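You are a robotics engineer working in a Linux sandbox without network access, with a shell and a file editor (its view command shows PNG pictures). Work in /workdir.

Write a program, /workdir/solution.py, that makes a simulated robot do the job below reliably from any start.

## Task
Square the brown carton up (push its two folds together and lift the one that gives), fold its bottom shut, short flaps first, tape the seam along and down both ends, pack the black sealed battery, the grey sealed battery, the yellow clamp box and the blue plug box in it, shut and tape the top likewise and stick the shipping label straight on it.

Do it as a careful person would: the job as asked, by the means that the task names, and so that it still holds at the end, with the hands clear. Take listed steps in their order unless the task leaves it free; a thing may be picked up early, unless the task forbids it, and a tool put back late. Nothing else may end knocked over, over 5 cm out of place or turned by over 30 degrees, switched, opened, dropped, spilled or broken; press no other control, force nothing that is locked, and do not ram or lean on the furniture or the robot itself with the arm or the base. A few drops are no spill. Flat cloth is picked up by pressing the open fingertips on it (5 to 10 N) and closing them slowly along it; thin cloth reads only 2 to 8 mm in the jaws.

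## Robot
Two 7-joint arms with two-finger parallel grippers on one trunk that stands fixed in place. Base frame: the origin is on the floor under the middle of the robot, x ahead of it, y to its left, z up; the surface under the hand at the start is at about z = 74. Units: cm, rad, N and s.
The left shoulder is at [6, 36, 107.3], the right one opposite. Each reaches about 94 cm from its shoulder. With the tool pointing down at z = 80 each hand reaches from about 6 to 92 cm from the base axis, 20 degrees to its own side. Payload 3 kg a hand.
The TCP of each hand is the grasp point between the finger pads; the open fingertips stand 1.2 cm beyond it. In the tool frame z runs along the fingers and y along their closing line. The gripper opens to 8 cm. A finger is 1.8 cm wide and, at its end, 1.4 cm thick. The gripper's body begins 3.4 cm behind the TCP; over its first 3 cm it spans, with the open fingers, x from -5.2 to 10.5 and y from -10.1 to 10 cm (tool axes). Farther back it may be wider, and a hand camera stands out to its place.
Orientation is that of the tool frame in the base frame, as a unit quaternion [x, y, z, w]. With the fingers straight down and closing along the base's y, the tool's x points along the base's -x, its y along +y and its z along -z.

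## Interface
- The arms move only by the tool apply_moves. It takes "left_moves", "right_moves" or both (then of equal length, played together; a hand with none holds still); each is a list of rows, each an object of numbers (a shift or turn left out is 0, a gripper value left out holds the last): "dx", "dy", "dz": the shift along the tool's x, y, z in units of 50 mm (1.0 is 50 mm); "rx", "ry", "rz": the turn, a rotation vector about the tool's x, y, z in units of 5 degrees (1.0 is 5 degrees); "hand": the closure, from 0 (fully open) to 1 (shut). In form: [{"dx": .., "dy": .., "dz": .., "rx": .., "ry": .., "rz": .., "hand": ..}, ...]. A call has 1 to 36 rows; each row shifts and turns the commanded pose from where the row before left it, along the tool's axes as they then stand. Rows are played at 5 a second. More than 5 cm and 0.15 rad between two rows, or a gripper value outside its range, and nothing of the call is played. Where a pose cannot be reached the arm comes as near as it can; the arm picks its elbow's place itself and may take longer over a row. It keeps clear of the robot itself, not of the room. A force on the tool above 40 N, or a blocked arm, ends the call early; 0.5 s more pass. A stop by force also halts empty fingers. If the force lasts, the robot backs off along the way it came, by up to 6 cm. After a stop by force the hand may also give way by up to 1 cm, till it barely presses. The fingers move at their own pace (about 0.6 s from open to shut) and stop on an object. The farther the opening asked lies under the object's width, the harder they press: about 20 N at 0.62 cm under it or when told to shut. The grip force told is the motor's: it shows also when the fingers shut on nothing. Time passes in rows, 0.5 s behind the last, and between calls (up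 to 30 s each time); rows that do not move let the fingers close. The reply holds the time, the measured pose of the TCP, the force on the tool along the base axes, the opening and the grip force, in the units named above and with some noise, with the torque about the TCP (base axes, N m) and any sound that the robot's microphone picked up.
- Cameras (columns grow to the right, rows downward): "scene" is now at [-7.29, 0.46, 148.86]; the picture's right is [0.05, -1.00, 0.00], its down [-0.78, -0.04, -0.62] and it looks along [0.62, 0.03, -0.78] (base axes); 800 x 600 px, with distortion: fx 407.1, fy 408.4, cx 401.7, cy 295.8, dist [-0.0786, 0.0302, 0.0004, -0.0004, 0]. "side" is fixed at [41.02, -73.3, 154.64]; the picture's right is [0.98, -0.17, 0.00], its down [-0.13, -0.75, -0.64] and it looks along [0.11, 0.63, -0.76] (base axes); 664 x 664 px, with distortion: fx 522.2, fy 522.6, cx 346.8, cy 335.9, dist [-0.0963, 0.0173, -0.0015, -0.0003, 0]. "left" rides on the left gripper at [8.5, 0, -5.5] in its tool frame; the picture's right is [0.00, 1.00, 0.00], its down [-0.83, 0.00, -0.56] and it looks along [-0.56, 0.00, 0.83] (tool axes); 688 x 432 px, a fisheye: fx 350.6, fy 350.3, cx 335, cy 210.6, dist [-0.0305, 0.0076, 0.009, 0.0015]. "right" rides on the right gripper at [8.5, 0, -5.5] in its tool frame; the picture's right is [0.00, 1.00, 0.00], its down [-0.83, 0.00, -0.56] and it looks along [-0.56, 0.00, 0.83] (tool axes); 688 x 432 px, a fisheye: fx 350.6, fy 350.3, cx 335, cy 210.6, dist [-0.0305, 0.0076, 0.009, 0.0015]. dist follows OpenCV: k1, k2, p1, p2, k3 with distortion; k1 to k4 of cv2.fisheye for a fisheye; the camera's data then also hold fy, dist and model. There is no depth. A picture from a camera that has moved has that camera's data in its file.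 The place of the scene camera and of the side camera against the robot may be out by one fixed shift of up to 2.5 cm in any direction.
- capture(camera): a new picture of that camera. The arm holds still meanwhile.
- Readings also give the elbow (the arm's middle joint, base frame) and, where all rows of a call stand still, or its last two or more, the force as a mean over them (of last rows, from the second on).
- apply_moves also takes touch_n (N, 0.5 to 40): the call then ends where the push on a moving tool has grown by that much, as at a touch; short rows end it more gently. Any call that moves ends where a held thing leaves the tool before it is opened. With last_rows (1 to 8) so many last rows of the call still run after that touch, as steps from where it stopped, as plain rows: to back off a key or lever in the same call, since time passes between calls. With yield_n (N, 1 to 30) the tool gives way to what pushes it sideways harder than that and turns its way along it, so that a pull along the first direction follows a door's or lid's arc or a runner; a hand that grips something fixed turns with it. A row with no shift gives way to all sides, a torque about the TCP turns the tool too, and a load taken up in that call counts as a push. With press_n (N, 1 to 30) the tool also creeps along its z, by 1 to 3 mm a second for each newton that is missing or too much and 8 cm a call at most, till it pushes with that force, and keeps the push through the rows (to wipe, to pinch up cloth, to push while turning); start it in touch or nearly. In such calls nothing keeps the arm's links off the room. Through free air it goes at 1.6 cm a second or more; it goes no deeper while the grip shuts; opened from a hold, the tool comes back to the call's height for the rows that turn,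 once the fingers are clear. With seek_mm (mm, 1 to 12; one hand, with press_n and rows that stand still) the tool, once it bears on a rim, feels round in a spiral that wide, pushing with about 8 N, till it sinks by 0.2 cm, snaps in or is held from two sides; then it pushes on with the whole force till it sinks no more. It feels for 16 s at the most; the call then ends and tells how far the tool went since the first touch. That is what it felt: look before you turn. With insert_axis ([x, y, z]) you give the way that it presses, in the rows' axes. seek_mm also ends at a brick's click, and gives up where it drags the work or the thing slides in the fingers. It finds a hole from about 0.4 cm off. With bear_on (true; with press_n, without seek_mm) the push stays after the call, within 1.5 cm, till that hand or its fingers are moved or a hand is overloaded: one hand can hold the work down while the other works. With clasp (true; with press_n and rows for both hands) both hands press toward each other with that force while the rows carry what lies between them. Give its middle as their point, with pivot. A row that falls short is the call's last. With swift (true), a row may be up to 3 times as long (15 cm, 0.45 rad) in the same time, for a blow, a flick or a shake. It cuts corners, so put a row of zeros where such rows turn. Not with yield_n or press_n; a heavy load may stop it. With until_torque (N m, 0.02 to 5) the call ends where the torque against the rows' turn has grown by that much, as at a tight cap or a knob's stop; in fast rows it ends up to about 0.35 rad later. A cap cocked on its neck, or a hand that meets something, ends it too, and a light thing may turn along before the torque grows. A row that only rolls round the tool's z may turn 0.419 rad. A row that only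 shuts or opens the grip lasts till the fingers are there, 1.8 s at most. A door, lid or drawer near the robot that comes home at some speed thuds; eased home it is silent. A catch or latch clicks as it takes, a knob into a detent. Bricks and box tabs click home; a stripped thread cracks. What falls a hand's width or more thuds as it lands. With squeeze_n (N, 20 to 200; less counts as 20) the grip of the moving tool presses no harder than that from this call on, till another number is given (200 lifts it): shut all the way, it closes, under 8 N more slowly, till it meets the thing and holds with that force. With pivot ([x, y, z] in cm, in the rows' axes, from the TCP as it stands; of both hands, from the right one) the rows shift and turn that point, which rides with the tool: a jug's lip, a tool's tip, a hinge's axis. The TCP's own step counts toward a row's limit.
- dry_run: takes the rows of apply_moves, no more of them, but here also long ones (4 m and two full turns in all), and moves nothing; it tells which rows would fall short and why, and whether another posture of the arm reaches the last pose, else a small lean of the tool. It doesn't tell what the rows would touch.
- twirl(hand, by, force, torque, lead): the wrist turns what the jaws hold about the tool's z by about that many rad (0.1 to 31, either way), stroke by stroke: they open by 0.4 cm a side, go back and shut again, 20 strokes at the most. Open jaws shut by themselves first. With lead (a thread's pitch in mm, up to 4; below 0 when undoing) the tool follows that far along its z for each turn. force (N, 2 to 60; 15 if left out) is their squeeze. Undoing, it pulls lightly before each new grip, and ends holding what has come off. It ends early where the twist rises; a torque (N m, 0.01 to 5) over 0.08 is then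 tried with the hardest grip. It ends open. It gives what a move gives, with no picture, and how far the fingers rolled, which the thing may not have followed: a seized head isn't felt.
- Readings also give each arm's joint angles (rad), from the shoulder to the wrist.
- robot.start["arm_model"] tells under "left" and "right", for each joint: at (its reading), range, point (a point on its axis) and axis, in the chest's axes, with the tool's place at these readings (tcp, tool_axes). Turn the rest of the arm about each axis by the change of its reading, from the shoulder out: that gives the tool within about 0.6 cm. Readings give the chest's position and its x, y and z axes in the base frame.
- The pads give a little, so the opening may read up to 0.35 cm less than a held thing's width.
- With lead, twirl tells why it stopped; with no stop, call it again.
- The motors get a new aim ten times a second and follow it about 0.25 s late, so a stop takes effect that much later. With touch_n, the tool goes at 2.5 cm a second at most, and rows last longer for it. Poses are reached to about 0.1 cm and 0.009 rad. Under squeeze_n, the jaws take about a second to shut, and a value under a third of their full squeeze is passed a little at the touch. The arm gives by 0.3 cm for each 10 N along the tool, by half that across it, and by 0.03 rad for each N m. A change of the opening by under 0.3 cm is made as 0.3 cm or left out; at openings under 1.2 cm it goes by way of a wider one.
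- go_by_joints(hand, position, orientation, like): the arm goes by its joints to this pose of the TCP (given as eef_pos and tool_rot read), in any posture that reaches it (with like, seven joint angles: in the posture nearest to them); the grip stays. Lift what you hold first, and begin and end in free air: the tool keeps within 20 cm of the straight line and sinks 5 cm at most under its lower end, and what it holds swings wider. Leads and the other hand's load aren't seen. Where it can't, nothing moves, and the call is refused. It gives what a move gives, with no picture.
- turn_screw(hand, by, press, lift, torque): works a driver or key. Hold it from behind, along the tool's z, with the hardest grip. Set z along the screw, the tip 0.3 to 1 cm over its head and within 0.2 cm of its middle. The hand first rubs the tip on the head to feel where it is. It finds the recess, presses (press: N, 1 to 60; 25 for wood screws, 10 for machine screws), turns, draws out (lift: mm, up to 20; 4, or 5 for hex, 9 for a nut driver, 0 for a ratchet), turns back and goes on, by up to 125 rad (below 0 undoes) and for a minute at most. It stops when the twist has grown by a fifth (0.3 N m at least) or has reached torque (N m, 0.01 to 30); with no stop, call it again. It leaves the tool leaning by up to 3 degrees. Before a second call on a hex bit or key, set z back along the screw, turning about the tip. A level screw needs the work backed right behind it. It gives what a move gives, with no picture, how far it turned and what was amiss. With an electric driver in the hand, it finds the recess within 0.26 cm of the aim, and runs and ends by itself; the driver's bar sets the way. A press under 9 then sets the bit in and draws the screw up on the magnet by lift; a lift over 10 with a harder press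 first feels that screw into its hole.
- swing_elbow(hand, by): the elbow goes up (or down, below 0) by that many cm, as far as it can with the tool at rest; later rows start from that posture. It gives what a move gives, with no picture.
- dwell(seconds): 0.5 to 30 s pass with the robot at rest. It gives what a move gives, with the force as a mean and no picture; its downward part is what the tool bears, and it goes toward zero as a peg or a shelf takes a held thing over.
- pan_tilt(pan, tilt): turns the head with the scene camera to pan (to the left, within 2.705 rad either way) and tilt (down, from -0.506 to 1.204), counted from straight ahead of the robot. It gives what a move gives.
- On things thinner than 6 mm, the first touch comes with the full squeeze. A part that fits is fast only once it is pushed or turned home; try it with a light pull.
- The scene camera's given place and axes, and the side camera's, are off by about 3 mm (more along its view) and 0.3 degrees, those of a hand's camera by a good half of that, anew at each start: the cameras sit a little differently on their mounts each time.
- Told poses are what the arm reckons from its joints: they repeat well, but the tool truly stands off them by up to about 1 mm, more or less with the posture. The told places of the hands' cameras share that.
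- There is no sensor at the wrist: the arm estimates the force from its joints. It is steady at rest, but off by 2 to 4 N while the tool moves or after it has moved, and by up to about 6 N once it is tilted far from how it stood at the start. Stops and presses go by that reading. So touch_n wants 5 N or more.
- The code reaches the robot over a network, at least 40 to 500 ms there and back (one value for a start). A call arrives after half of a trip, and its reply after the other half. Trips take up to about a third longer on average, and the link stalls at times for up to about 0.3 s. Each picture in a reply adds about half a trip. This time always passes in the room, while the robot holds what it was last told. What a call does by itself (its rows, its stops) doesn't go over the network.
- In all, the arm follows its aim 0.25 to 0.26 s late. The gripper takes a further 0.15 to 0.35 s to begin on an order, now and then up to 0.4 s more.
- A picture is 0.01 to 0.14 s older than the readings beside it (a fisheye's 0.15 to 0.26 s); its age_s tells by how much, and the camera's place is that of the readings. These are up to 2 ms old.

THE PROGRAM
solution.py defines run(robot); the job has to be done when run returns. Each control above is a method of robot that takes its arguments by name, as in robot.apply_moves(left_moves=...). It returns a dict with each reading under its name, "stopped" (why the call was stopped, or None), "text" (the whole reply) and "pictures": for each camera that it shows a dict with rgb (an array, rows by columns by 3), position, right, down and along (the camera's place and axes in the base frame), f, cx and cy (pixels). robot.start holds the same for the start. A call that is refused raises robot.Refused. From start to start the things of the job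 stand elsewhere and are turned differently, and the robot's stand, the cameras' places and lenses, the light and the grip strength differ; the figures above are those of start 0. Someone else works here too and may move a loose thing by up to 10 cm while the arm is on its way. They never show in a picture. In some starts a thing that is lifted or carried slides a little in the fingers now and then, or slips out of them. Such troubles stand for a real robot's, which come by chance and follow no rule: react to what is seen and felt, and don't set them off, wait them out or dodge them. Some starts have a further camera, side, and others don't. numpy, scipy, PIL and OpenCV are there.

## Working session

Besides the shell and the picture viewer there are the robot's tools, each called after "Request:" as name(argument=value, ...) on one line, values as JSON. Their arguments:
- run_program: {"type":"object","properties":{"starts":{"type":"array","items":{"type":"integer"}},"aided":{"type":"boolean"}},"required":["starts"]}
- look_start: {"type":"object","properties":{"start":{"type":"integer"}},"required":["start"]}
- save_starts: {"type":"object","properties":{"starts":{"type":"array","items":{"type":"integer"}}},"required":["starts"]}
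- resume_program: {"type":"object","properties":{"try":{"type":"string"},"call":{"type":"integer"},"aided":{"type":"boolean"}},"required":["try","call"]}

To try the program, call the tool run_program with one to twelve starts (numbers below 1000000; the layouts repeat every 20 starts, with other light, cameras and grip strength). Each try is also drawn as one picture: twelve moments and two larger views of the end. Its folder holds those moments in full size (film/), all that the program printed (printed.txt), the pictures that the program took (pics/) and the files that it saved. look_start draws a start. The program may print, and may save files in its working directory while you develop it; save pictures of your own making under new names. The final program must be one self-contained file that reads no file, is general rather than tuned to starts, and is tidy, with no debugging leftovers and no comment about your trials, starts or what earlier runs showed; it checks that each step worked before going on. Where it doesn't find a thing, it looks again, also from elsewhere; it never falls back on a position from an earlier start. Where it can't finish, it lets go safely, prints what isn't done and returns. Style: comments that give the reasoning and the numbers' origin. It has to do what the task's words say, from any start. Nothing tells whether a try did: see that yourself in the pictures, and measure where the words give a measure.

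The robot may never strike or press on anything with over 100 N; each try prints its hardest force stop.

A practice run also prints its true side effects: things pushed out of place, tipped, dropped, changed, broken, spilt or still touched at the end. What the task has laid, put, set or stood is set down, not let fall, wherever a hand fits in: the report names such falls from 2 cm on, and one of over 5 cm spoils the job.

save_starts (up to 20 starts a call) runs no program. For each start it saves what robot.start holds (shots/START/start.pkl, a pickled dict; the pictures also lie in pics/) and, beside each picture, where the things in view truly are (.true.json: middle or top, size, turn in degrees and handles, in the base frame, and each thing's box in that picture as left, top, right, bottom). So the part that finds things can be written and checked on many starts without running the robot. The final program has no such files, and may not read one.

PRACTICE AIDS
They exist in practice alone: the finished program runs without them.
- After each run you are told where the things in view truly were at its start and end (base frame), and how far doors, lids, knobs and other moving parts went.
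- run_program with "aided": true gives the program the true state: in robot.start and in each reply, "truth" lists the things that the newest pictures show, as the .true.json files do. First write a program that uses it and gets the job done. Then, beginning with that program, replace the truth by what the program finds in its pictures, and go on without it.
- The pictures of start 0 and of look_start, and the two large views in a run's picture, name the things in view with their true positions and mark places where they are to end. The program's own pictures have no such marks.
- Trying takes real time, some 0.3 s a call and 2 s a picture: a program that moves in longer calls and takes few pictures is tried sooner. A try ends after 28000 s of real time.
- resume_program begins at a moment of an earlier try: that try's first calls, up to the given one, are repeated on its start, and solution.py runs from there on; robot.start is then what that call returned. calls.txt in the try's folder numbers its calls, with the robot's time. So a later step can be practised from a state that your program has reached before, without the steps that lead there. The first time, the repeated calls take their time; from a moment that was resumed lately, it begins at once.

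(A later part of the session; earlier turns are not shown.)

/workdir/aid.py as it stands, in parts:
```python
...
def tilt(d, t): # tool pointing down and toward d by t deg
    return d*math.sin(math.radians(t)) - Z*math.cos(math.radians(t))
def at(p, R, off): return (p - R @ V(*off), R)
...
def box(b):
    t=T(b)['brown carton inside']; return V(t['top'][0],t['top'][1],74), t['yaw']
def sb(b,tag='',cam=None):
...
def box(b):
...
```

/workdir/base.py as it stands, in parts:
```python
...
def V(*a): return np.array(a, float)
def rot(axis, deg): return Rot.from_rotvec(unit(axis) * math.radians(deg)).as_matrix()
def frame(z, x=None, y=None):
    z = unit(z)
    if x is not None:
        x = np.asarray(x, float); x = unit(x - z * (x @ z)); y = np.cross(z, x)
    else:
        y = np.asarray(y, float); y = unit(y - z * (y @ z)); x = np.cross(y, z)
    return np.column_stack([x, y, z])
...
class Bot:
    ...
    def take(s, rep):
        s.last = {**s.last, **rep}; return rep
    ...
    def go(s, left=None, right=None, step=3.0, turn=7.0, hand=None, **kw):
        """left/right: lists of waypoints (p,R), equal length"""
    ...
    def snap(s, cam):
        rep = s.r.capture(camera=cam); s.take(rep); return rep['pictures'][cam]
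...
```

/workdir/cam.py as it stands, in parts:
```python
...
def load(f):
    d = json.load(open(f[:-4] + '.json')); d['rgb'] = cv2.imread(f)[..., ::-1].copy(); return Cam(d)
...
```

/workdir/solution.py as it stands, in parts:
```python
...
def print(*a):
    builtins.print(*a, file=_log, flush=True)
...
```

View /workdir/runs/026_start5/film.png

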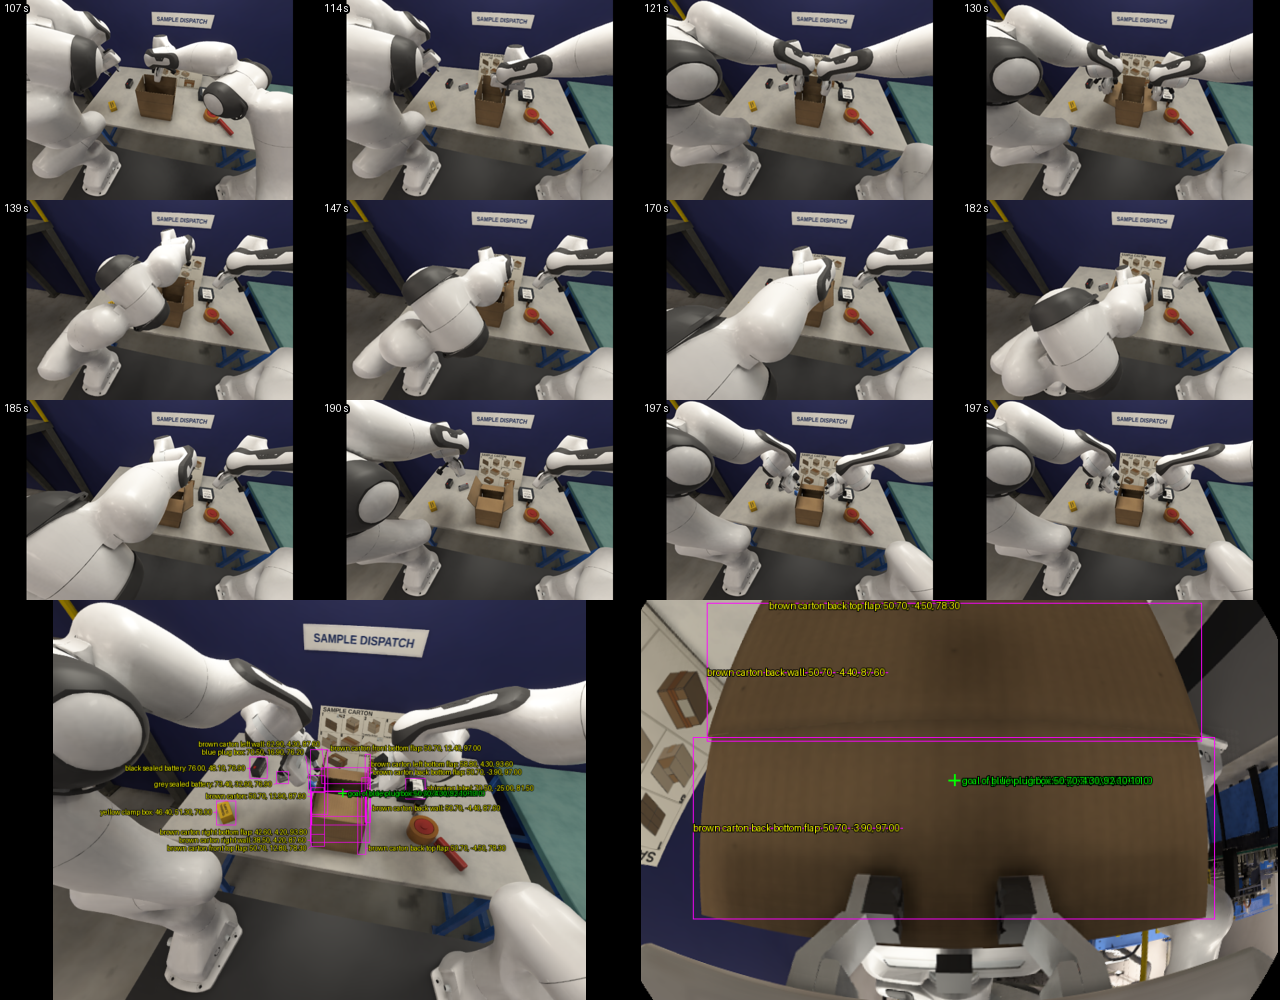

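```bash
cd /workdir && for d in runs/00* runs/01[0-2]*; do echo $d $(ls $d/pics | grep png | tr '\n' ' ' | cut -c1-200); done; ls v; cat kin.py; cat rv.py
```

```text
runs/002_start0 000_left.png 000_right.png 000_scene.png 000_side.png 003_right.png 006_right.png 008_right.png 011_right.png 013_right.png 015_right.png 017_side.png 018_scene.png
runs/003_start0 000_left.png 000_right.png 000_scene.png 000_side.png 003_right.png 006_right.png 008_right.png 011_right.png 013_right.png 016_right.png 018_right.png 021_right.png 023_right.png 026_right.png 028_le
runs/004_start0 000_left.png 000_right.png 000_scene.png 000_side.png 004_left.png 006_left.png 009_left.png 011_left.png 014_left.png 017_left.png 018_scene.png
runs/005_start0 000_left.png 000_right.png 000_scene.png 000_side.png 004_side.png 005_scene.png 009_side.png 012_side.png 014_side.png 016_side.png 019_side.png 021_side.png 022_scene.png 028_side.png 029_scene.png
runs/006_start13 000_left.png 000_right.png 000_scene.png 000_side.png 004_scene.png 014_scene.png 016_scene.png 022_side.png 023_scene.png 030_side.png 031_scene.png
runs/007_start13 000_left.png 000_right.png 000_scene.png 000_side.png 011_scene.png 019_scene.png
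runs/007_start17 000_left.png 000_right.png 000_scene.png 000_side.png 011_scene.png 019_scene.png
runs/008_start0 000_left.png 000_right.png 000_scene.png 000_side.png 004_right.png 006_right.png 008_right.png 011_right.png 013_right.png 016_right.png 017_side.png
runs/008_start1 000_left.png 000_right.png 000_scene.png 000_side.png 002_right.png 010_right.png 014_right.png 015_scene.png 019_right.png 020_scene.png 022_right.png 023_scene.png 024_left.png
runs/008_start13 000_left.png 000_right.png 000_scene.png 000_side.png 011_scene.png 020_scene.png
runs/009_start0 000_left.png 000_right.png 000_scene.png 000_side.png 005_right.png 008_right.png 011_right.png 014_right.png 016_right.png 018_right.png 021_right.png 024_right.png 026_right.png
runs/009_start1 000_left.png 000_right.png 000_scene.png 000_side.png 016_scene.png 025_scene.png 034_scene.png
runs/009_start13 000_left.png 000_right.png 000_scene.png 000_side.png 016_scene.png 025_scene.png
runs/011_start13 000_left.png 000_right.png 000_scene.png 000_side.png
runs/011_start33 000_left.png 000_right.png 000_scene.png 000_side.png
runs/011_start53 000_left.png 000_right.png 000_scene.png 000_side.png
runs/011_start73 000_left.png 000_right.png 000_scene.png 000_side.png
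runs/012_start13 000_left.png 000_right.png 000_scene.png 000_side.png
runs/012_start33 000_left.png 000_right.png 000_scene.png 000_side.png
a.png
all.png
b.png
import pickle, numpy as np, math
from base import *
from scipy.optimize import least_squares
S0=pickle.load(open('/workdir/shots/0/start.pkl','rb'))
CH=np.array(S0['chest position'])
def rod(a,t):
    K=np.array([[0,-a[2],a[1]],[a[2],0,-a[0]],[-a[1],a[0],0]]); return np.eye(3)+math.sin(t)*K+(1-math.cos(t))*K@K
class Arm:
    def __init__(s,h):
        m=S0['arm_model'][h]; s.at=np.array(m['at']); s.rng=np.array(m['range']); s.pt=np.array(m['point'])+CH
        s.ax=np.array([unit(a) for a in m['axis']]); s.tcp=np.array(m['tcp'])+CH; s.T=Rot.from_matrix(np.array(m['tool_axes']).T).as_matrix()
    def fk(s,q):
        R=np.eye(3); t=np.zeros(3); P=[]; A=[]
        for i in range(7):
            P.append(R@s.pt[i]+t); A.append(R@s.ax[i])
            Q=rod(s.ax[i],q[i]-s.at[i]); t=t+R@(s.pt[i]-Q@s.pt[i]); R=R@Q
        return R@s.tcp+t, R@s.T, np.array(P), np.array(A)
    def margin(s,q): return np.minimum(q-s.rng[:,0], s.rng[:,1]-q)
    def step(s,q,p,R,n=8):
        for _ in range(n):
            a,B,P,A=s.fk(q); e=np.r_[(p-a)/30, Rot.from_matrix(R@B.T).as_rotvec()]
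            J=np.vstack([np.cross(A,a-P).T/30, A.T]); Ji=J.T@np.linalg.inv(J@J.T+1e-4*np.eye(6))
            lo=np.maximum(0,0.6-(q-s.rng[:,0])); hi=np.maximum(0,0.6-(s.rng[:,1]-q))
            g=(lo-hi)*0.3+0.004*(s.at-q)
            dq=Ji@e+(np.eye(7)-Ji@J)@g; dq*=min(1,0.3/np.abs(dq).max())
            q=np.clip(q+dq,s.rng[:,0],s.rng[:,1])
        a,B,P,A=s.fk(q)
        return q, np.linalg.norm(p-a), math.degrees(Rot.from_matrix(R@B.T).magnitude())
    def follow(s,way,q=None,verbose=True):
        q=s.at.copy() if q is None else q; p,R=s.fk(q)[:2]; out=[]
        for a,B in way:
            w=Rot.from_matrix(R.T@B).as_rotvec(); n=max(1,math.ceil(np.linalg.norm(a-p)/3),math.ceil(np.linalg.norm(w)/.12)); we=wr=0; mm=9
            for k in range(1,n+1):
                q,e,r=s.step(q,p+(a-p)*k/n,R@Rot.from_rotvec(w*k/n).as_matrix()); we=max(we,e); wr=max(wr,r); mm=min(mm,s.margin(q).min())
            p,R=a,B; P=s.fk(q)[2]; out.append((we,wr,mm))
            if verbose: print(np.round(a,0),'err %.1f %.0f'%(we,wr),'q',np.round(q,2),'m%d %.2f'%(s.margin(q).argmin()+1,mm),'elb',np.round(P[3]),'wr',np.round(P[4]))
        s.q=q; return np.array(out)
LA,RA=Arm('left'),Arm('right')
def tilt(d, t): return d*math.sin(math.radians(t)) - Z*math.cos(math.radians(t))
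import sys,glob,cv2,numpy as np,os
# usage: rv.py out cols width rot pattern...   (latest run if run='L')
def latest(k=0): return sorted(glob.glob('runs/*'))[-1-k]
if __name__=='__main__':
    from mont import mont
    run=sys.argv[1]; run=latest() if run=='L' else glob.glob('runs/'+run+'*')[0]
    cols=int(sys.argv[2]); w=int(sys.argv[3]) or None
    fs=[]
    for p in sys.argv[4:]: fs+=sorted(glob.glob(run+'/'+p))
    print(run,[os.path.basename(f) for f in fs])
    mont(fs,'v/a.png',cols,w)
```

```bash
cd /workdir && python3 rv.py 003 3 500 'pics/01[368]_right.png' 'pics/02[136]_right.png' && sed -n '/^def run/,$p' runs/008_start1/solution.py | head -70
```

```text
runs/003_start0 ['013_right.png', '016_right.png', '018_right.png', '021_right.png', '023_right.png', '026_right.png']
def run(robot):
    b = Bot(robot)
    x = T(b)['brown carton']['centre'][0]
    {36.8: expA, 43.1: expB, 43.2: expC}[x](b)
```

View /workdir/v/a.png

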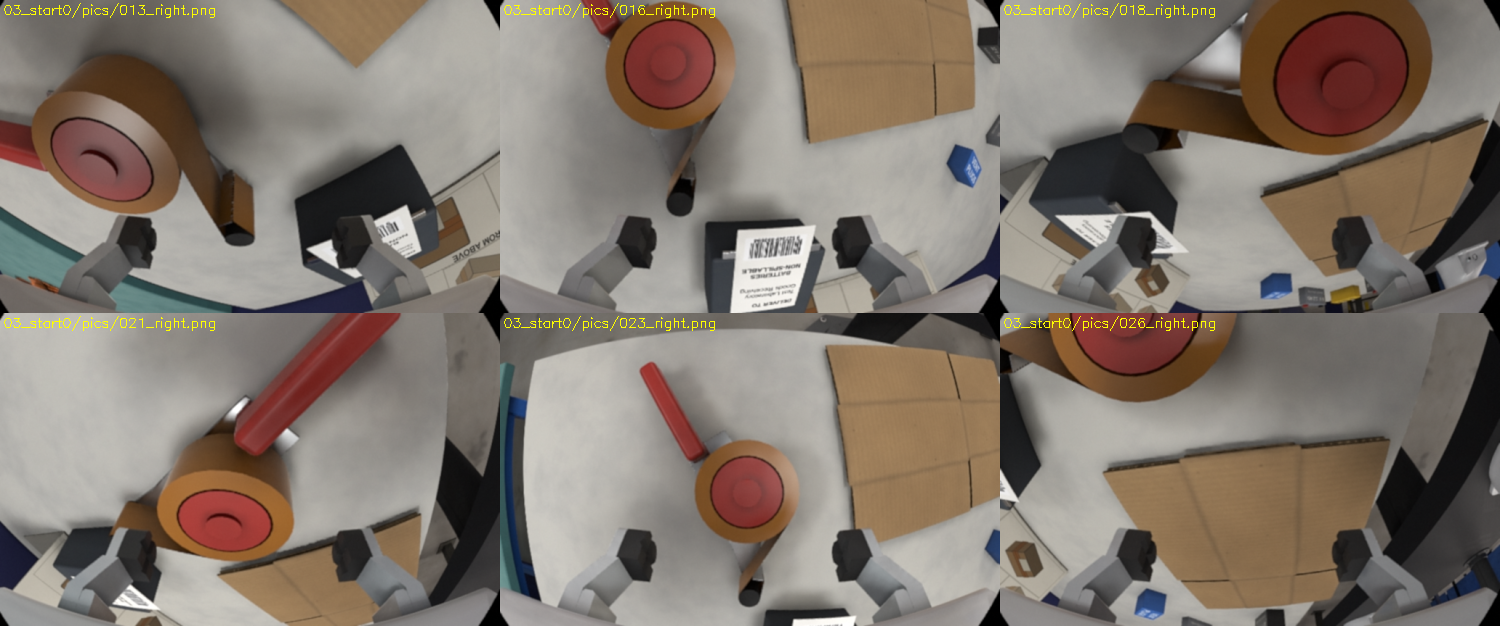

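```bash
cd /workdir && python3 rv.py 008_start0 3 500 'pics/00[468]_right.png' 'pics/01[136]_right.png' && sed -n '/^def expA/,/^def expC/p' runs/008_start1/solution.py | head -70; python3 - <<E
import json
d=json.load(open('/workdir/shots/0/pics/000_scene.true.json'))
for t in (d if isinstance(d,list) else d.get('things',d)):
    if 'gun' in t['name'] or 'goal' in t['name']: print(t)
E
```

```text
runs/008_start0 ['004_right.png', '006_right.png', '008_right.png', '011_right.png', '013_right.png', '016_right.png']
def expA(b):
    c = T(b)['brown carton']; yaw = math.radians(c['yaw'])
    u = V(math.cos(yaw), math.sin(yaw), 0); v = np.cross(Z, u); o = V(c['centre'][0], c['centre'][1], 74)
    def P(a, bb, h): return o + a*u + bb*v + h*Z
    def RR(t): return frame(tilt(-u, t), x=-u)
    CL = (0.9, 0, 1.2); CR = (0.9, 0, 1.2)
    RL = frame(tilt(u, 5), x=u)
    b.go(left=[at(P(-12.6,0,10), RL, CL),at(P(-12.6,0,.3), RL, CL)], right=[at(P(30.2,0,10), RR(15), CR),at(P(30.2,0,0.6), RR(15), CR)], hand=0.5, step=4, turn=8)
    st(b,'down')
    b.go(right=at(P(27.5,0,0.6), RR(15), CR), step=.25, touch_n=8); st(b,'touch'); b.show()
    p,R=b.pose('right'); c0=p+R@V(*CR); a0=(c0-o)@u; print('a0',a0)
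    def arc(phi, t, s, dr=0):
        R = RR(t); r = 17.2+dr
        f = P(a0-17.2 + r*math.cos(math.radians(phi)), 0, 0.3 + r*math.sin(math.radians(phi)))
        return at(f + s*R[:,2], R, CR)
    for phi,t,s,dr in [(8,15,.3,-.15),(16,25,.5,-.15),(24,40,.6,-.1),(30,55,.6,0),(35,60,2,0)]:
        b.go(right=arc(phi,t,s,dr), step=.7, turn=4); st(b,phi)
    RL = frame(tilt(u, 47), x=u)
    b.go(left=at(P(-12.4,0,1.6), RL, CL), step=.3, turn=5); st(b,'left tilt','scene')
    b.go(right=[arc(a,60,2) for a in (45,)], step=2); st(b,45)
    b.go(right=[arc(a,60,2) for a in (38,30,22)], step=2); st(b,'back 22')
    b.go(right=[arc(a,60,2) for a in (30,38,45,55,65,75)], step=2); st(b,75)
    b.go(right=[arc(a,60,2) for a in (65,55,45,35)], step=2); st(b,'back 35')
    b.go(right=[arc(a,60,2) for a in (45,55,65,75,85,90)], step=2); st(b,90)
    b.go(right=[arc(a,60,2) for a in (85,75,65,55,45)], step=2); st(b,'back 45')
    st(b,'','scene')

def expB(b):
    g = T(b)['red tape gun']; yaw = math.radians(g['yaw'])
    gx = V(math.cos(yaw), math.sin(yaw), 0); gy = np.cross(Z, gx); G = np.column_stack([gx, gy, Z])
    grip = V(*g['centre']) + G @ V(-5.5, -1.83, 0)
    R = frame(-Z, x=-gx)
    c = T(b)['brown carton']; o = V(*c['centre'])
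    b.go(right=[(grip + 10*Z, R), (grip, R)], left=[(V(o[0], o[1]+4, 88), DOWN), (V(o[0], o[1]+4, 77.5), DOWN)], hand=0.4, step=4)
    b.snap('right')
    r = b.grip('right', 1, squeeze_n=200); print(r['right_finger_gap'], r['right_finger_force'], th(b,'red tape gun'))
    b.go(left=(V(o[0], o[1]+4, 75.5), DOWN), step=.3, touch_n=10); b.show()
    r = b.still(); print(r['right_force'], r['right_wrist_torque'], r['right_finger_force'])
    b.go(right=(grip + 12*Z, R), step=2)
    r = b.still(); print(r['right_force'], r['right_wrist_torque'], r['right_finger_gap'], r['right_finger_force'])
    b.snap('right'); print(th(b,'red tape gun'))
    roller = R.T @ G @ V(19.7, -3.15, 0); GT = R.T @ G
    def gun(p, lean):
        # roller at p; handle leaning toward -X by lean
        ax = -Z*math.cos(math.radians(lean)) + X*math.sin(math.radians(lean))
        Gn = frame(-Y, x=ax); Rn = Gn @ GT.T
        return p - Rn @ roller, Rn
    y = o[1] - 17
    b.go(right=[(V(48,y-10,108), R), gun(V(o[0]+9,y,82), 0)], step=3, turn=7)
    r = b.still(); print(r['right_force'], r['right_wrist_torque'], r['right_finger_gap'], r['right_joint angles'])
    b.snap('right'); b.snap('scene'); print(th(b,'red tape gun'))
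    b.go(right=gun(V(o[0]+9,y,75), 0), step=.4, touch_n=7); b.show(); print(b.last['text'][-300:])
    p, Rn = b.pose('right'); q = p + Rn @ roller; print('roller', q, th(b,'red tape gun'))
    b.go(right=gun(q - 10*X - .15*Z, 0), step=1); b.show(); print(b.last['right_wrist_torque'], th(b,'red tape gun'))
    b.snap('right'); b.snap('scene')
    b.go(right=gun(q - 12*X + 5*Z, 0), step=1); b.show(); print(b.last['right_wrist_torque'], th(b,'red tape gun'))
    b.snap('right'); b.snap('scene'); b.snap('left')
    print(b.last['truth'])

def expC(b):
{'name': 'red tape gun', 'centre': [50.1, -49.4, 76.9], 'size': [30.7, 12.5, 5.8], 'yaw': 31.0, 'tilt': 0, 'foot_top_z': [74.0, 79.8], 'handles': [[43.0, -55.8, 76.9]], 'box': [597, 247, 706, 360]}
```

View /workdir/v/a.png

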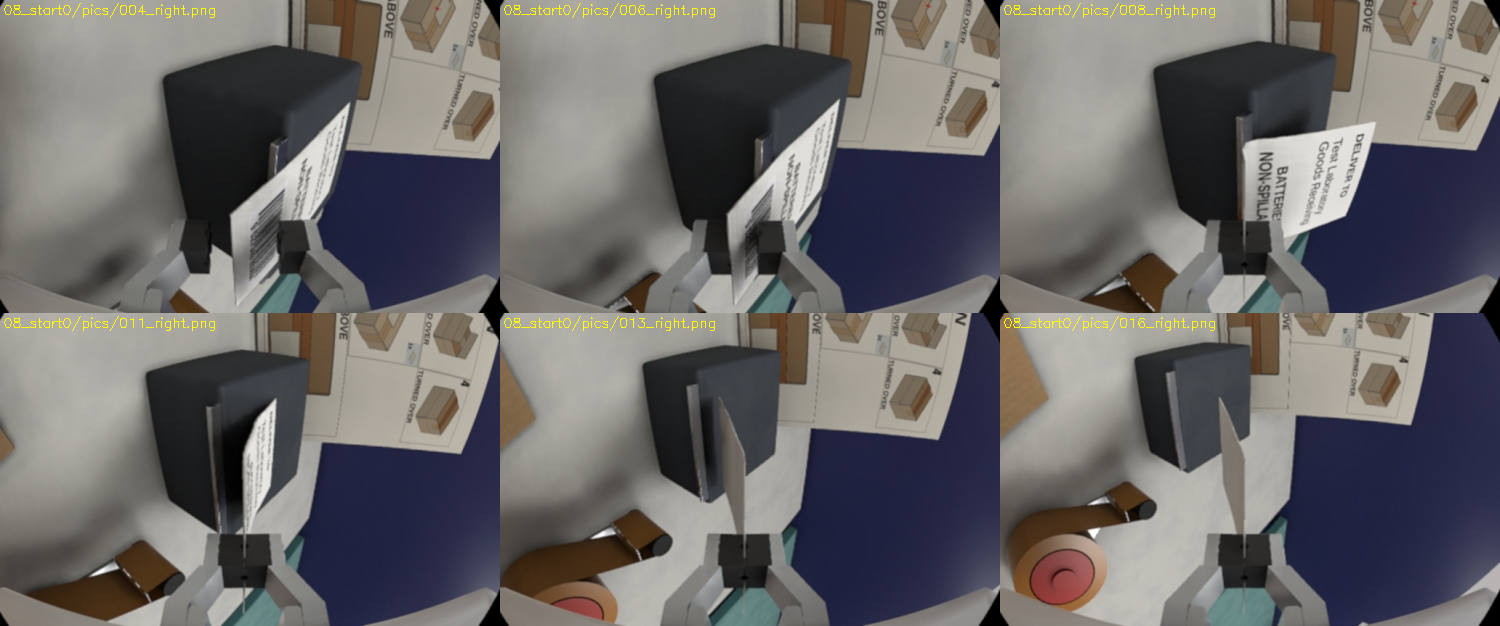

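```bash
cd /workdir && cat > e9.py <<'E'
def run(robot):
    b = Bot(robot); b.snap('side'); b.snap('scene'); HL=18.65; H=18.3
    c,yaw=box(b); sb(b,'start')
    def S(sg,a,r=7,t=40):
        a=math.radians(a); R=frame(tilt(-sg*Y,t),x=sg*Y)
        return at(c+sg*Y*(8.68-r*math.sin(a)+.18*math.cos(a))+Z*(HL+r*math.cos(a)+.18*math.sin(a)),R,(-.9 if a<math.radians(90-t) else .9,0,1.2))
    R=frame(tilt(-Y,20),x=-Y)
    def Hd(h): return at(c+2.8*Y+(H+h)*Z,R,(-.9,0,1.2))
    b.go(left=[Hd(12),Hd(4)],hand=0,step=3)
    b.go(left=Hd(0),step=1); sb(b,'hold')
    b.go(right=[S(-1,-45,14),S(-1,-45,7.6)],hand=.6,step=4,turn=8)
    for a in (-15,0,15,30,48):
        r=b.go(right=[S(-1,a,7.3)],step=1); sb(b,a)
        if r['stopped']: return
    b.go(right=[S(-1,*a) for a in [(52,6),(70,6),(88,6)]],step=1); sb(b,88,'side')
    c,yaw=box(b)
    b.go(left=[Hd(12),(c+8*Y+34*Z,frame(-Z,x=-X-Y)),(c+18*Y+34*Z,frame(tilt(-Y,10),x=-X+Y)),S(1,-45,14),S(1,-45,7.6)],hand=.6,step=4,turn=8); sb(b,'out')
    for a in (-15,0,15,30,48):
        r=b.go(left=[S(1,a,7.3)],step=1); sb(b,a)
        if r['stopped']: return
    b.go(left=[S(1,*a) for a in [(52,6),(70,6),(88,6)]],step=1); sb(b,88,'side')
    b.take(robot.dwell(seconds=8)); sb(b,'held','scene')
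    seq=[(70,6),(52,6),(30,7),(10,10),(0,16)]
    b.go(left=[S(1,*a) for a in seq],right=[S(-1,*a) for a in seq],step=2); sb(b,'free','scene')
    b.take(robot.dwell(seconds=8)); sb(b,'later')
E
cat base.py camlib.py aid.py e9.py > solution.py
```

```text
(no output)
```

Request:
resume_program(try="025_start5", call=89, aided=true)

```text
start 5: the program ran to its end; ended at 203 s after 14 calls; force stops 2, the hardest at 57 N; side effects: pk carton front bottom is still touched; picture: runs/027_start5/film.png
truly, at the start (base frame, cm): brown carton middle [49.0, 13.3, 74.2], turned -86.0 degrees; black sealed battery middle [53.5, 33.4, 76.9], turned 175.0 degrees; brown carton inside top [44.5, 13.0, 82.8], turned -86.0 degrees; grey sealed battery middle [73.4, 32.6, 76.9], turned -49.0 degrees; yellow clamp box middle [46.4, 51.3, 76.0], turned 40.0 degrees; blue plug box middle [70.5, 16.9, 76.2], turned -33.0 degrees; shipping label middle [70.5, -25.0, 81.5], turned -90.0 degrees; brown carton back top flap middle [59.5, -3.0, 75.2], turned to 0.0 degrees (shut 90.0, open 0.0); brown carton back wall middle [50.1, -3.6, 75.2], turned to 178.0 degrees (shut 90.0, open 0.0); brown carton front top flap middle [58.3, 13.9, 74.2], turned to 0.0 degrees (shut 90.0, open 0.0); brown carton left top flap middle [57.7, 17.4, 74.9], turned to 0.0 degrees (shut 90.0, open 0.0); brown carton back bottom flap middle [40.7, -4.2, 75.2], turned to 0.0 degrees (shut 90.0, open 0.0); brown carton left wall middle [48.8, 16.8, 74.9], turned to 2.0 degrees (shut 90.0, open 0.0); label feeder middle [73.1, -25.0, 77.7], turned -90.0 degrees; carton leaflet middle [92.9, 0.0, 87.3], turned -90.0 degrees; brown carton front bottom flap middle [39.6, 12.7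, 74.2], turned to 0.0 degrees (shut 90.0, open 0.0)
truly, at the end (base frame, cm): brown carton middle [50.1, 18.4, 87.6], turned -176.0 degrees; black sealed battery middle [76.0, 48.1, 76.9], turned 180.0 degrees; brown carton inside top [50.7, 9.7, 92.1], turned -176.0 degrees; grey sealed battery middle [73.4, 32.6, 76.9], turned -49.0 degrees; yellow clamp box middle [46.4, 51.3, 76.0], turned 40.0 degrees; blue plug box middle [70.5, 16.9, 76.2], turned -33.0 degrees; shipping label middle [70.5, -25.0, 81.5], turned -90.0 degrees; brown carton back bottom flap middle [51.0, 2.2, 96.9], turned to 16.2 degrees (shut 90.0, open 0.0); brown carton right bottom flap middle [42.7, 9.1, 92.8], turned to 83.7 degrees (shut 90.0, open 0.0); brown carton left bottom flap middle [58.5, 10.3, 93.2], turned to 78.8 degrees (shut 90.0, open 0.0); brown carton front bottom flap middle [50.0, 20.7, 96.4], turned to -32.1 degrees (shut 90.0, open 0.0); brown carton back wall middle [51.1, 1.0, 87.7], turned to 90.8 degrees (shut 90.0, open 0.0); brown carton right wall middle [38.5, 8.9, 87.6], turned to 89.2 degrees (shut 90.0, open 0.0); brown carton left wall middle [62.8, 10.5, 87.6], turned to 89.2 degrees (shut 90.0, open 0.0); brown carton front top flap middle [50.1, 18.2, 78.3], turned to 2.0 degrees (shut 90.0, open 0.0); brown carton back top flap middle [51.1, 1.0, 78.3], turned to -0.5 degrees (shut 90.0, open 0.0)
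truly, parts that move: brown carton back top flap turns from 90 (shut) to 0 (open) degrees: 0 at the start, -0.8 to 1 on the way, -0.5 at the end; brown carton back wall turns from 90 (shut) to 0 (open) degrees: 178 at the start, 90.8 to 178 on the way, 90.8 at the end; brown carton front top flap turns from 90 (shut) to 0 (open) degrees: 0 at the start, 0 to 6.3 on the way, 2 at the end; brown carton left top flap turns from 90 (shut) to 0 (open) degrees: 0 at the start, 0 to 0 on the way, 0 at the end; brown carton back bottom flap turns from 90 (shut) to 0 (open) degrees: 0 at the start, -32.3 to 43.8 on the way, 16.2 at the end; brown carton left wall turns from 90 (shut) to 0 (open) degrees: 2 at the start, 2 to 89.2 on the way, 89.2 at the end; brown carton front bottom flap turns from 90 (shut) to 0 (open) degrees: 0 at the start, -32.2 to 0 on the way, -32.1 at the end; brown carton right bottom flap turns from 90 (shut) to 0 (open) degrees: 69.7 at the start, 69.7 to 95.7 on the way, 83.7 at the end
```

```bash
cd /workdir && cat $(ls -d runs/* | tail -1)/log.txt
```

```text
start B[50.3, 4.1, 92.1] y180 fb=-32 kb=-32 lb=73 rb=70 w=88 | [0.0, 0.7, 0.8] [-0.4, -0.4, -0.1] 
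hold B[50.2, 4.2, 92.1] y180 fb=-32 ft=1 kb=-32 lb=91 rb=91 w=88 | [1.4, -0.2, 2.8] [-1.1, -0.9, -0.9] 
-15 B[50.2, 4.2, 92.1] y180 fb=-32 kb=-17 lb=92 rb=91 w=88 | [0.9, 2.1, 2.6] [-1.6, -2.1, -0.4] 
0 B[50.2, 4.3, 92.2] y180 fb=-32 ft=1 kb=-3 lb=92 rb=92 w=88 | [-0.3, 2.0, 2.4] [-0.7, -1.7, -1.5] 
15 B[50.2, 4.5, 92.1] y180 fb=-32 ft=2 kb=12 lb=92 rb=91 w=88 | [0.2, 2.6, 3.4] [-1.2, -2.5, 0.2] 
30 B[50.2, 4.5, 92.1] y180 fb=-32 ft=3 kb=26 lb=91 rb=91 w=88 | [-0.5, 2.7, 3.3] [0.4, -4.2, 0.4] 
48 B[50.2, 4.7, 92.1] y180 fb=-32 ft=4 kb=42 lb=92 rb=92 w=88 | [-0.5, 3.5, -0.7] [-2.5, -6.0, 8.6] 
88 B[50.3, 5.7, 92.1] y-180 fb=-32 ft=4 kb=44 kt=1 lb=97 rb=96 w=88 | [-1.5, 2.7, 2.0] [0.1, -1.8, 3.1] 
out B[50.3, 8.2, 92.1] y180 fb=-32 ft=2 kb=16 lb=79 rb=84 | [-3.1, -0.1, -7.5] [-0.3, 0.5, 2.0] row 3 (right hand): F passed its limit at 57 N (the reading
SHORT ['left hand out of reach, approached as far as the arm can: row 9 (row 9: joint 7 at its end (1 is at the shoulder); short by 0.5 cm and 0.122 rad)']
-15 B[50.7, 9.7, 92.1] y-176 fb=-32 ft=2 kb=16 lb=79 rb=84 | [-0.3, -0.5, 1.7] [-0.7, 0.7, -0.6] short
```

```bash
cd /workdir && cat > col.py <<'E'
from base import *
def tilt(d, t): return d*math.sin(math.radians(t)) - Z*math.cos(math.radians(t))
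def at(p, R, off): return (p - R @ V(*off), R)
def bx(name,p,R,lo,hi):
    lo,hi=V(*lo),V(*hi); return (name,p+R@((lo+hi)/2),R,(hi-lo)/2)
def hand(pose,gap=0,n=''):
    p,R=pose; g=gap/2
    return [bx(n+'f1',p,R,(-.9,g,-1.5),(.9,g+1.4,1.2)),bx(n+'f2',p,R,(-.9,-g-1.4,-1.5),(.9,-g,1.2)),
      bx(n+'f1b',p,R,(-1.05,g,-3.4),(1.05,g+2.7,-1.5)),bx(n+'f2b',p,R,(-1.05,-g-2.7,-3.4),(1.05,-g,-1.5)),
      bx(n+'body',p,R,(-2,-10.3,-11),(2,10.3,-3.4)),bx(n+'small',p,R,(-5.2,-2.5,-8.3),(-2,2.5,-4.7)),
      bx(n+'cam',p,R,(7.7,-1.2,-8.5),(10.7,1.2,-5.3)),bx(n+'brk',p,R,(2,-1.2,-10),(8,1.2,-7.5)),bx(n+'wrist',p,R,(-4.4,-4.4,-30),(4.4,4.4,-11))]
def carton(c,H,fl=(0,0,0,0),R=np.eye(3),base=0):
    # fl: +Y long, -Y long, +X short, -X short
    o=[]
    for s,a in ((1,fl[0]),(-1,fl[1])):
        o.append(bx('wL%d'%s,c,R,(-12.35,s*8.68-.18,base),(12.35,s*8.68+.18,H+.35)))
        o.append(bx('fL%d'%s,c+R@V(0,s*8.68,H+.35),R@rot(X,s*a),(-12,-.18,0),(12,.18,8.6)))
    for s,a in ((1,fl[2]),(-1,fl[3])):
        o.append(bx('wS%d'%s,c,R,(s*12.17-.18,-8.85,base),(s*12.17+.18,8.85,H)))
        o.append(bx('fS%d'%s,c+R@V(s*12.17,0,H),R@rot(Y,-s*a),(-.18,-8.2,0),(.18,8.2,8.6)))
    return o
def pts(b,d=.6):
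    _,c,R,h=b; g=[np.linspace(-k,k,max(2,int(2*k/d)+2)) for k in h]; P=np.stack(np.meshgrid(*g),-1).reshape(-1,3)
    P=P[(np.abs(np.abs(P)-h)<1e-6).any(1)]; return c+P@R.T
def sd(P,b):
    _,c,R,h=b; q=np.abs((P-c)@R)-h; return np.linalg.norm(np.maximum(q,0),axis=1)+np.minimum(q.max(1),0)
def clear(A,B,skip=()):
    best=(99,'','')
    for a in A:
        if any(a[0].endswith(s) for s in skip): continue
        P=None
        for b in B:
            if np.linalg.norm(a[1]-b[1])-np.linalg.norm(a[3])-np.linalg.norm(b[3])>min(best[0],6): continue
            if P is None: P=pts(a)
            d=min(sd(P,b).min(),sd(pts(b),a).min())
            if d<best[0]: best=(round(d,1),a[0],b[0])
    return '%.1f %s/%s'%best
E
cat > k3.py <<'E'
from col import *
c=V(50,4,74);H=18.3;HL=18.65
def S(sg,a,r=7,t=40):
    a=math.radians(a); R=frame(tilt(-sg*Y,t),x=sg*Y)
    return at(c+sg*Y*(8.68-r*math.sin(a)+.18*math.cos(a))+Z*(HL+r*math.cos(a)+.18*math.sin(a)),R,(-.9 if a<math.radians(90-t) else .9,0,1.2))
for tl,y in ((20,2.8),(24,2.8),(20,4)):
  L=hand(at(c+y*Y+H*Z,frame(tilt(-Y,tl),x=-Y),(-.9,0,1.2)),8)
  for t in (40,58):
    print(tl,y,t)
    for a in (-32,20,48,70,90):
        Rr=hand(S(-1,a,6.5,t),3.2); C=carton(c,H,(-32,a,90,90))
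        print('  ',a,clear(L,Rr),'|',clear(L,C,('f1','f2')),'|',clear(Rr,C,('f1','f2')))
E
python3 k3.py
```

```text
20 2.8 40
   -32 7.5 cam/small | 1.6 small/fL1 | 0.6 f1b/fL-1
   20 2.4 cam/small | 1.5 cam/fL-1 | 2.3 f2b/fL-1
   48 -0.6 cam/small | 1.6 small/fL1 | 2.7 f2b/fL-1
   70 -1.3 cam/small | 1.6 small/fL1 | 2.5 f2b/fL-1
   90 -1.6 cam/small | 1.6 small/fL1 | 2.0 f2b/fL-1
20 2.8 58
   -32 9.8 cam/body | 1.6 small/fL1 | 1.1 f1b/fL-1
   20 3.4 cam/f1 | 1.5 cam/fL-1 | 2.6 f1b/fL-1
   48 0.6 cam/body | 1.6 small/fL1 | 2.6 f2b/fL-1
   70 -0.9 cam/small | 1.6 small/fL1 | 2.0 f1b/fL-1
   90 0.0 cam/small | 1.6 small/fL1 | 1.3 f1b/fL-1
24 2.8 40
   -32 9.3 cam/body | 1.2 small/fL1 | 0.6 f1b/fL-1
   20 3.1 cam/small | 1.2 small/fL1 | 2.3 f2b/fL-1
   48 -0.0 cam/small | 1.2 small/fL1 | 2.7 f2b/fL-1
   70 -1.3 cam/small | 1.2 small/fL1 | 2.5 f2b/fL-1
   90 -1.1 cam/small | 1.2 small/fL1 | 2.0 f2b/fL-1
24 2.8 58
   -32 10.6 cam/body | 1.2 small/fL1 | 1.1 f1b/fL-1
   20 4.3 cam/f1 | 1.2 small/fL1 | 2.6 f1b/fL-1
   48 1.5 cam/body | 1.2 small/fL1 | 2.6 f2b/fL-1
   70 -0.5 cam/small | 1.2 small/fL1 | 2.0 f1b/fL-1
   90 0.9 cam/small | 1.2 small/fL1 | 1.3 f1b/fL-1
20 4 40
   -32 9.7 cam/body | 0.6 small/fL1 | 0.6 f1b/fL-1
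   20 3.6 cam/small | 0.6 small/fL1 | 2.3 f2b/fL-1
   48 0.5 cam/small | 0.6 small/fL1 | 2.7 f2b/fL-1
   70 -1.6 cam/small | 0.6 small/fL1 | 2.5 f2b/fL-1
   90 -1.3 cam/small | 0.6 small/fL1 | 2.0 f2b/fL-1
20 4 58
   -32 11.0 cam/body | 0.6 small/fL1 | 1.1 f1b/fL-1
   20 4.1 cam/f2 | 0.6 small/fL1 | 2.6 f1b/fL-1
   48 1.7 cam/body | 0.6 small/fL1 | 2.6 f2b/fL-1
   70 0.1 cam/small | 0.6 small/fL1 | 2.0 f1b/fL-1
   90 0.7 cam/small | 0.6 small/fL1 | 1.3 f1b/fL-1
```

```bash
cd /workdir && cat > k3.py <<'E'
from col import *
c=V(50,4,74);H=18.3;HL=18.65
def S(sg,a,r=7,t=40,dx=0):
    a=math.radians(a); R=frame(tilt(-sg*Y,t),x=sg*Y)
    return at(c+dx*X+sg*Y*(8.68-r*math.sin(a)+.18*math.cos(a))+Z*(HL+r*math.cos(a)+.18*math.sin(a)),R,(-.9 if a<math.radians(90-t) else .9,0,1.2))
for tl,y in ((25,2.8),):
  L=hand(at(c+y*Y+H*Z,frame(tilt(-Y,tl),x=-Y),(-.9,0,1.2)),8)
  for t,dx in ((40,-5),(50,-5),(58,-5)):
    print(tl,y,t)
    for a in (-32,20,35,48,60,70,90):
        Rr=hand(S(-1,a,6.5,t,dx),3.2); C=carton(c,H,(-32,a,90,90))
        print('  ',a,clear(L,Rr),'|',clear(L,C,('f1','f2')),'|',clear(Rr,C,('f1','f2')))
E
python3 k3.py
```

```text
25 2.8 40
   -32 9.5 cam/body | 1.1 small/fL1 | 0.6 f1b/fL-1
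   20 3.5 cam/small | 1.1 small/fL1 | 2.3 f2b/fL-1
   35 2.0 cam/small | 1.1 small/fL1 | 2.6 f2b/fL-1
   48 1.3 cam/small | 1.1 small/fL1 | 2.7 f2b/fL-1
   60 0.2 cam/body | 1.1 small/fL1 | 2.6 f1b/fL-1
   70 0.5 cam/body | 1.1 small/fL1 | 2.5 f2b/fL-1
   90 1.3 cam/small | 1.1 small/fL1 | 2.0 f2b/fL-1
25 2.8 50
   -32 10.2 cam/body | 1.1 small/fL1 | 0.9 f2b/fL-1
   20 4.4 cam/f2b | 1.1 small/fL1 | 2.5 f2b/fL-1
   35 2.9 cam/small | 1.1 small/fL1 | 2.7 f2b/fL-1
   48 1.0 cam/body | 1.1 small/fL1 | 2.7 f2b/fL-1
   60 1.3 cam/small | 1.1 small/fL1 | 2.5 f2b/fL-1
   70 1.3 cam/small | 1.1 small/fL1 | 2.3 f2b/fL-1
   90 1.3 cam/small | 1.1 small/fL1 | 1.6 f1b/fL-1
25 2.8 58
   -32 10.8 cam/body | 1.1 small/fL1 | 1.1 f1b/fL-1
   20 4.6 cam/f2 | 1.1 small/fL1 | 2.6 f1b/fL-1
   35 2.4 cam/f2b | 1.1 small/fL1 | 2.7 f2b/fL-1
   48 1.7 cam/body | 1.1 small/fL1 | 2.6 f2b/fL-1
   60 1.4 cam/small | 1.1 small/fL1 | 2.3 f1b/fL-1
   70 1.3 cam/small | 1.1 small/fL1 | 2.0 f1b/fL-1
   90 1.7 cam/small | 1.1 small/fL1 | 1.3 f1b/fL-1
```

```bash
cd /workdir && cat > e9.py <<'E'
def run(robot):
    b = Bot(robot); b.snap('side'); b.snap('scene'); HL=18.65; H=18.3
    c,yaw=box(b); sb(b,'start')
    def S(sg,a,r=6.5):
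        t,dx=(40,0) if sg>0 else (55,-5)
        a=math.radians(a); R=frame(tilt(-sg*Y,t),x=sg*Y)
        return at(c+dx*X+sg*Y*(8.68-r*math.sin(a)+.18*math.cos(a))+Z*(HL+r*math.cos(a)+.18*math.sin(a)),R,(-.9 if a<math.radians(90-t) else .9,0,1.2))
    R=frame(tilt(-Y,25),x=-Y)
    def Hd(h): return at(c+2.8*Y+(H+h)*Z,R,(-.9,0,1.2))
    b.go(left=[Hd(12),Hd(4)],hand=0,step=3)
    b.go(left=Hd(-.2),step=1); sb(b,'hold')
    b.go(right=[S(-1,-45,14),S(-1,-45,6.8)],hand=.6,step=4,turn=8)
    for a in ((-30,-15,0),(15,30),(45,),(60,),(75,),(88,)):
        r=b.go(right=[S(-1,k) for k in a],step=1); sb(b,a)
        if r['stopped']: return
    b.snap('side'); c,yaw=box(b)
    r=b.go(left=[Hd(12),(c+8*Y+34*Z,frame(-Z,x=-X-Y)),(c+18*Y+34*Z,frame(tilt(-Y,10),x=-X+Y)),S(1,-45,14),S(1,-45,7.2)],hand=.6,step=4,turn=8); sb(b,'out')
    if r['stopped']: return
    for a in ((-30,-15,0),(15,30),(45,),(60,),(75,),(88,)):
        r=b.go(left=[S(1,k) for k in a],step=1); sb(b,a)
        if r['stopped']: return
    b.take(robot.dwell(seconds=8)); sb(b,'held','scene side')
    seq=[(70,6),(52,6),(30,7),(10,10),(0,16)]
    b.go(left=[S(1,*a) for a in seq],right=[S(-1,*a) for a in seq],step=2); sb(b,'free','scene')
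    b.take(robot.dwell(seconds=8)); sb(b,'later')
E
cat base.py camlib.py aid.py e9.py > solution.py
```

```text
(no output)
```

Request:
resume_program(try="025_start5", call=89, aided=true)

```text
start 5: the program ran to its end; ended at 199 s after 11 calls; force stops 1, the hardest at 51 N; side effects: pk carton left bottom is still touched; pk carton back bottom is still touched; pk carton right bottom is still touched; picture: runs/028_start5/film.png
truly, at the start (base frame, cm): brown carton middle [49.0, 13.3, 74.2], turned -86.0 degrees; black sealed battery middle [53.5, 33.4, 76.9], turned 175.0 degrees; brown carton inside top [44.5, 13.0, 82.8], turned -86.0 degrees; grey sealed battery middle [73.4, 32.6, 76.9], turned -49.0 degrees; yellow clamp box middle [46.4, 51.3, 76.0], turned 40.0 degrees; blue plug box middle [70.5, 16.9, 76.2], turned -33.0 degrees; shipping label middle [70.5, -25.0, 81.5], turned -90.0 degrees; brown carton back top flap middle [59.5, -3.0, 75.2], turned to 0.0 degrees (shut 90.0, open 0.0); brown carton back wall middle [50.1, -3.6, 75.2], turned to 178.0 degrees (shut 90.0, open 0.0); brown carton front top flap middle [58.3, 13.9, 74.2], turned to 0.0 degrees (shut 90.0, open 0.0); brown carton left top flap middle [57.7, 17.4, 74.9], turned to 0.0 degrees (shut 90.0, open 0.0); brown carton back bottom flap middle [40.7, -4.2, 75.2], turned to 0.0 degrees (shut 90.0, open 0.0); brown carton left wall middle [48.8, 16.8, 74.9], turned to 2.0 degrees (shut 90.0, open 0.0); label feeder middle [73.1, -25.0, 77.7], turned -90.0 degrees; carton leaflet middle [92.9, 0.0, 87.3], turned -90.0 degrees; brown carton front bottom flap middle [39.6, 12.7, 74.2], turned to 0.0 degrees (shut 90.0, open 0.0)
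truly, at the end (base frame, cm): brown carton middle [51.2, 17.1, 87.6], turned 173.0 degrees; black sealed battery middle [76.0, 48.1, 76.9], turned 180.0 degrees; brown carton inside top [50.2, 8.5, 92.1], turned 173.0 degrees; grey sealed battery middle [73.4, 32.6, 76.9], turned -49.0 degrees; yellow clamp box middle [46.4, 51.3, 76.0], turned 40.0 degrees; blue plug box middle [70.5, 16.9, 76.2], turned -33.0 degrees; shipping label middle [70.5, -25.0, 81.5], turned -90.0 degrees; brown carton back bottom flap middle [50.0, 2.5, 96.1], turned to 38.7 degrees (shut 90.0, open 0.0); brown carton left bottom flap middle [58.3, 7.4, 92.1], turned to 92.8 degrees (shut 90.0, open 0.0); brown carton right bottom flap middle [42.6, 9.5, 92.1], turned to 93.1 degrees (shut 90.0, open 0.0); brown carton back wall middle [49.7, -0.2, 87.6], turned to 88.3 degrees (shut 90.0, open 0.0); brown carton front bottom flap middle [51.5, 19.4, 96.4], turned to -32.1 degrees (shut 90.0, open 0.0); brown carton left wall middle [62.6, 7.1, 87.6], turned to 91.7 degrees (shut 90.0, open 0.0); brown carton right wall middle [38.3, 9.9, 87.6], turned to 91.7 degrees (shut 90.0, open 0.0); brown carton back top flap middle [49.7, -0.2, 78.3], turned to -0.9 degrees (shut 90.0, open 0.0); brown carton front top flap middle [51.2, 16.8, 78.3], turned to 4.1 degrees (shut 90.0, open 0.0)
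truly, parts that move: brown carton back top flap turns from 90 (shut) to 0 (open) degrees: 0 at the start, -1 to 1 on the way, -0.9 at the end; brown carton back wall turns from 90 (shut) to 0 (open) degrees: 178 at the start, 88.3 to 178 on the way, 88.3 at the end; brown carton front top flap turns from 90 (shut) to 0 (open) degrees: 0 at the start, 0 to 4.2 on the way, 4.1 at the end; brown carton left top flap turns from 90 (shut) to 0 (open) degrees: 0 at the start, 0 to 0 on the way, 0 at the end; brown carton back bottom flap turns from 90 (shut) to 0 (open) degrees: 0 at the start, -32.3 to 44.7 on the way, 38.7 at the end; brown carton left wall turns from 90 (shut) to 0 (open) degrees: 2 at the start, 2 to 91.7 on the way, 91.7 at the end; brown carton front bottom flap turns from 90 (shut) to 0 (open) degrees: 0 at the start, -32.2 to 0 on the way, -32.1 at the end; brown carton right bottom flap turns from 90 (shut) to 0 (open) degrees: 69.7 at the start, 69.7 to 94.9 on the way, 93.1 at the end
```

```bash
cd /workdir && cat $(ls -d runs/* | tail -1)/log.txt
```

```text
start B[50.3, 4.1, 92.1] y180 fb=-32 kb=-32 lb=73 rb=70 w=88 | [0.0, 0.7, 0.8] [-0.4, -0.4, -0.1] 
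hold B[50.3, 4.2, 92.1] y180 fb=-32 ft=1 kb=-32 lb=93 rb=92 w=88 | [0.6, -1.2, 3.0] [-0.9, 0.8, -1.0] 
(-30, -15, 0) B[50.2, 4.8, 92.3] y179 fb=-32 ft=1 kb=-9 lb=94 rb=94 w=88 | [0.2, 2.0, 2.4] [-0.2, -4.1, 0.7] 
(15, 30) B[50.1, 5.9, 92.1] y177 fb=-32 ft=3 kb=12 lb=93 rb=92 | [0.0, 1.4, 3.4] [-0.7, -4.0, 1.5] 
(45,) B[50.0, 7.4, 92.4] y175 TILT88 fb=-32 ft=3 kb=19 lb=95 rb=95 w=91 | [0.4, 3.1, 4.2] [-0.2, -3.9, 0.8] 
(60,) B[50.1, 8.0, 92.1] y173 fb=-32 ft=4 kb=28 lb=93 rb=92 w=91 | [-0.2, 1.4, 4.0] [1.0, -2.4, 4.9] 
(75,) B[50.1, 8.0, 92.1] y173 fb=-32 ft=4 kb=45 lb=93 rb=92 w=91 | [-0.1, 0.8, 4.1] [0.2, -2.7, 15.2] 
(88,) B[50.2, 8.5, 92.1] y173 fb=-32 ft=4 kb=39 kt=-1 lb=93 rb=93 w=91 | [-0.9, 0.9, 2.6] [-0.2, -1.2, 8.2] row 2 (right hand): F passed its limit at 51 N (the reading
```

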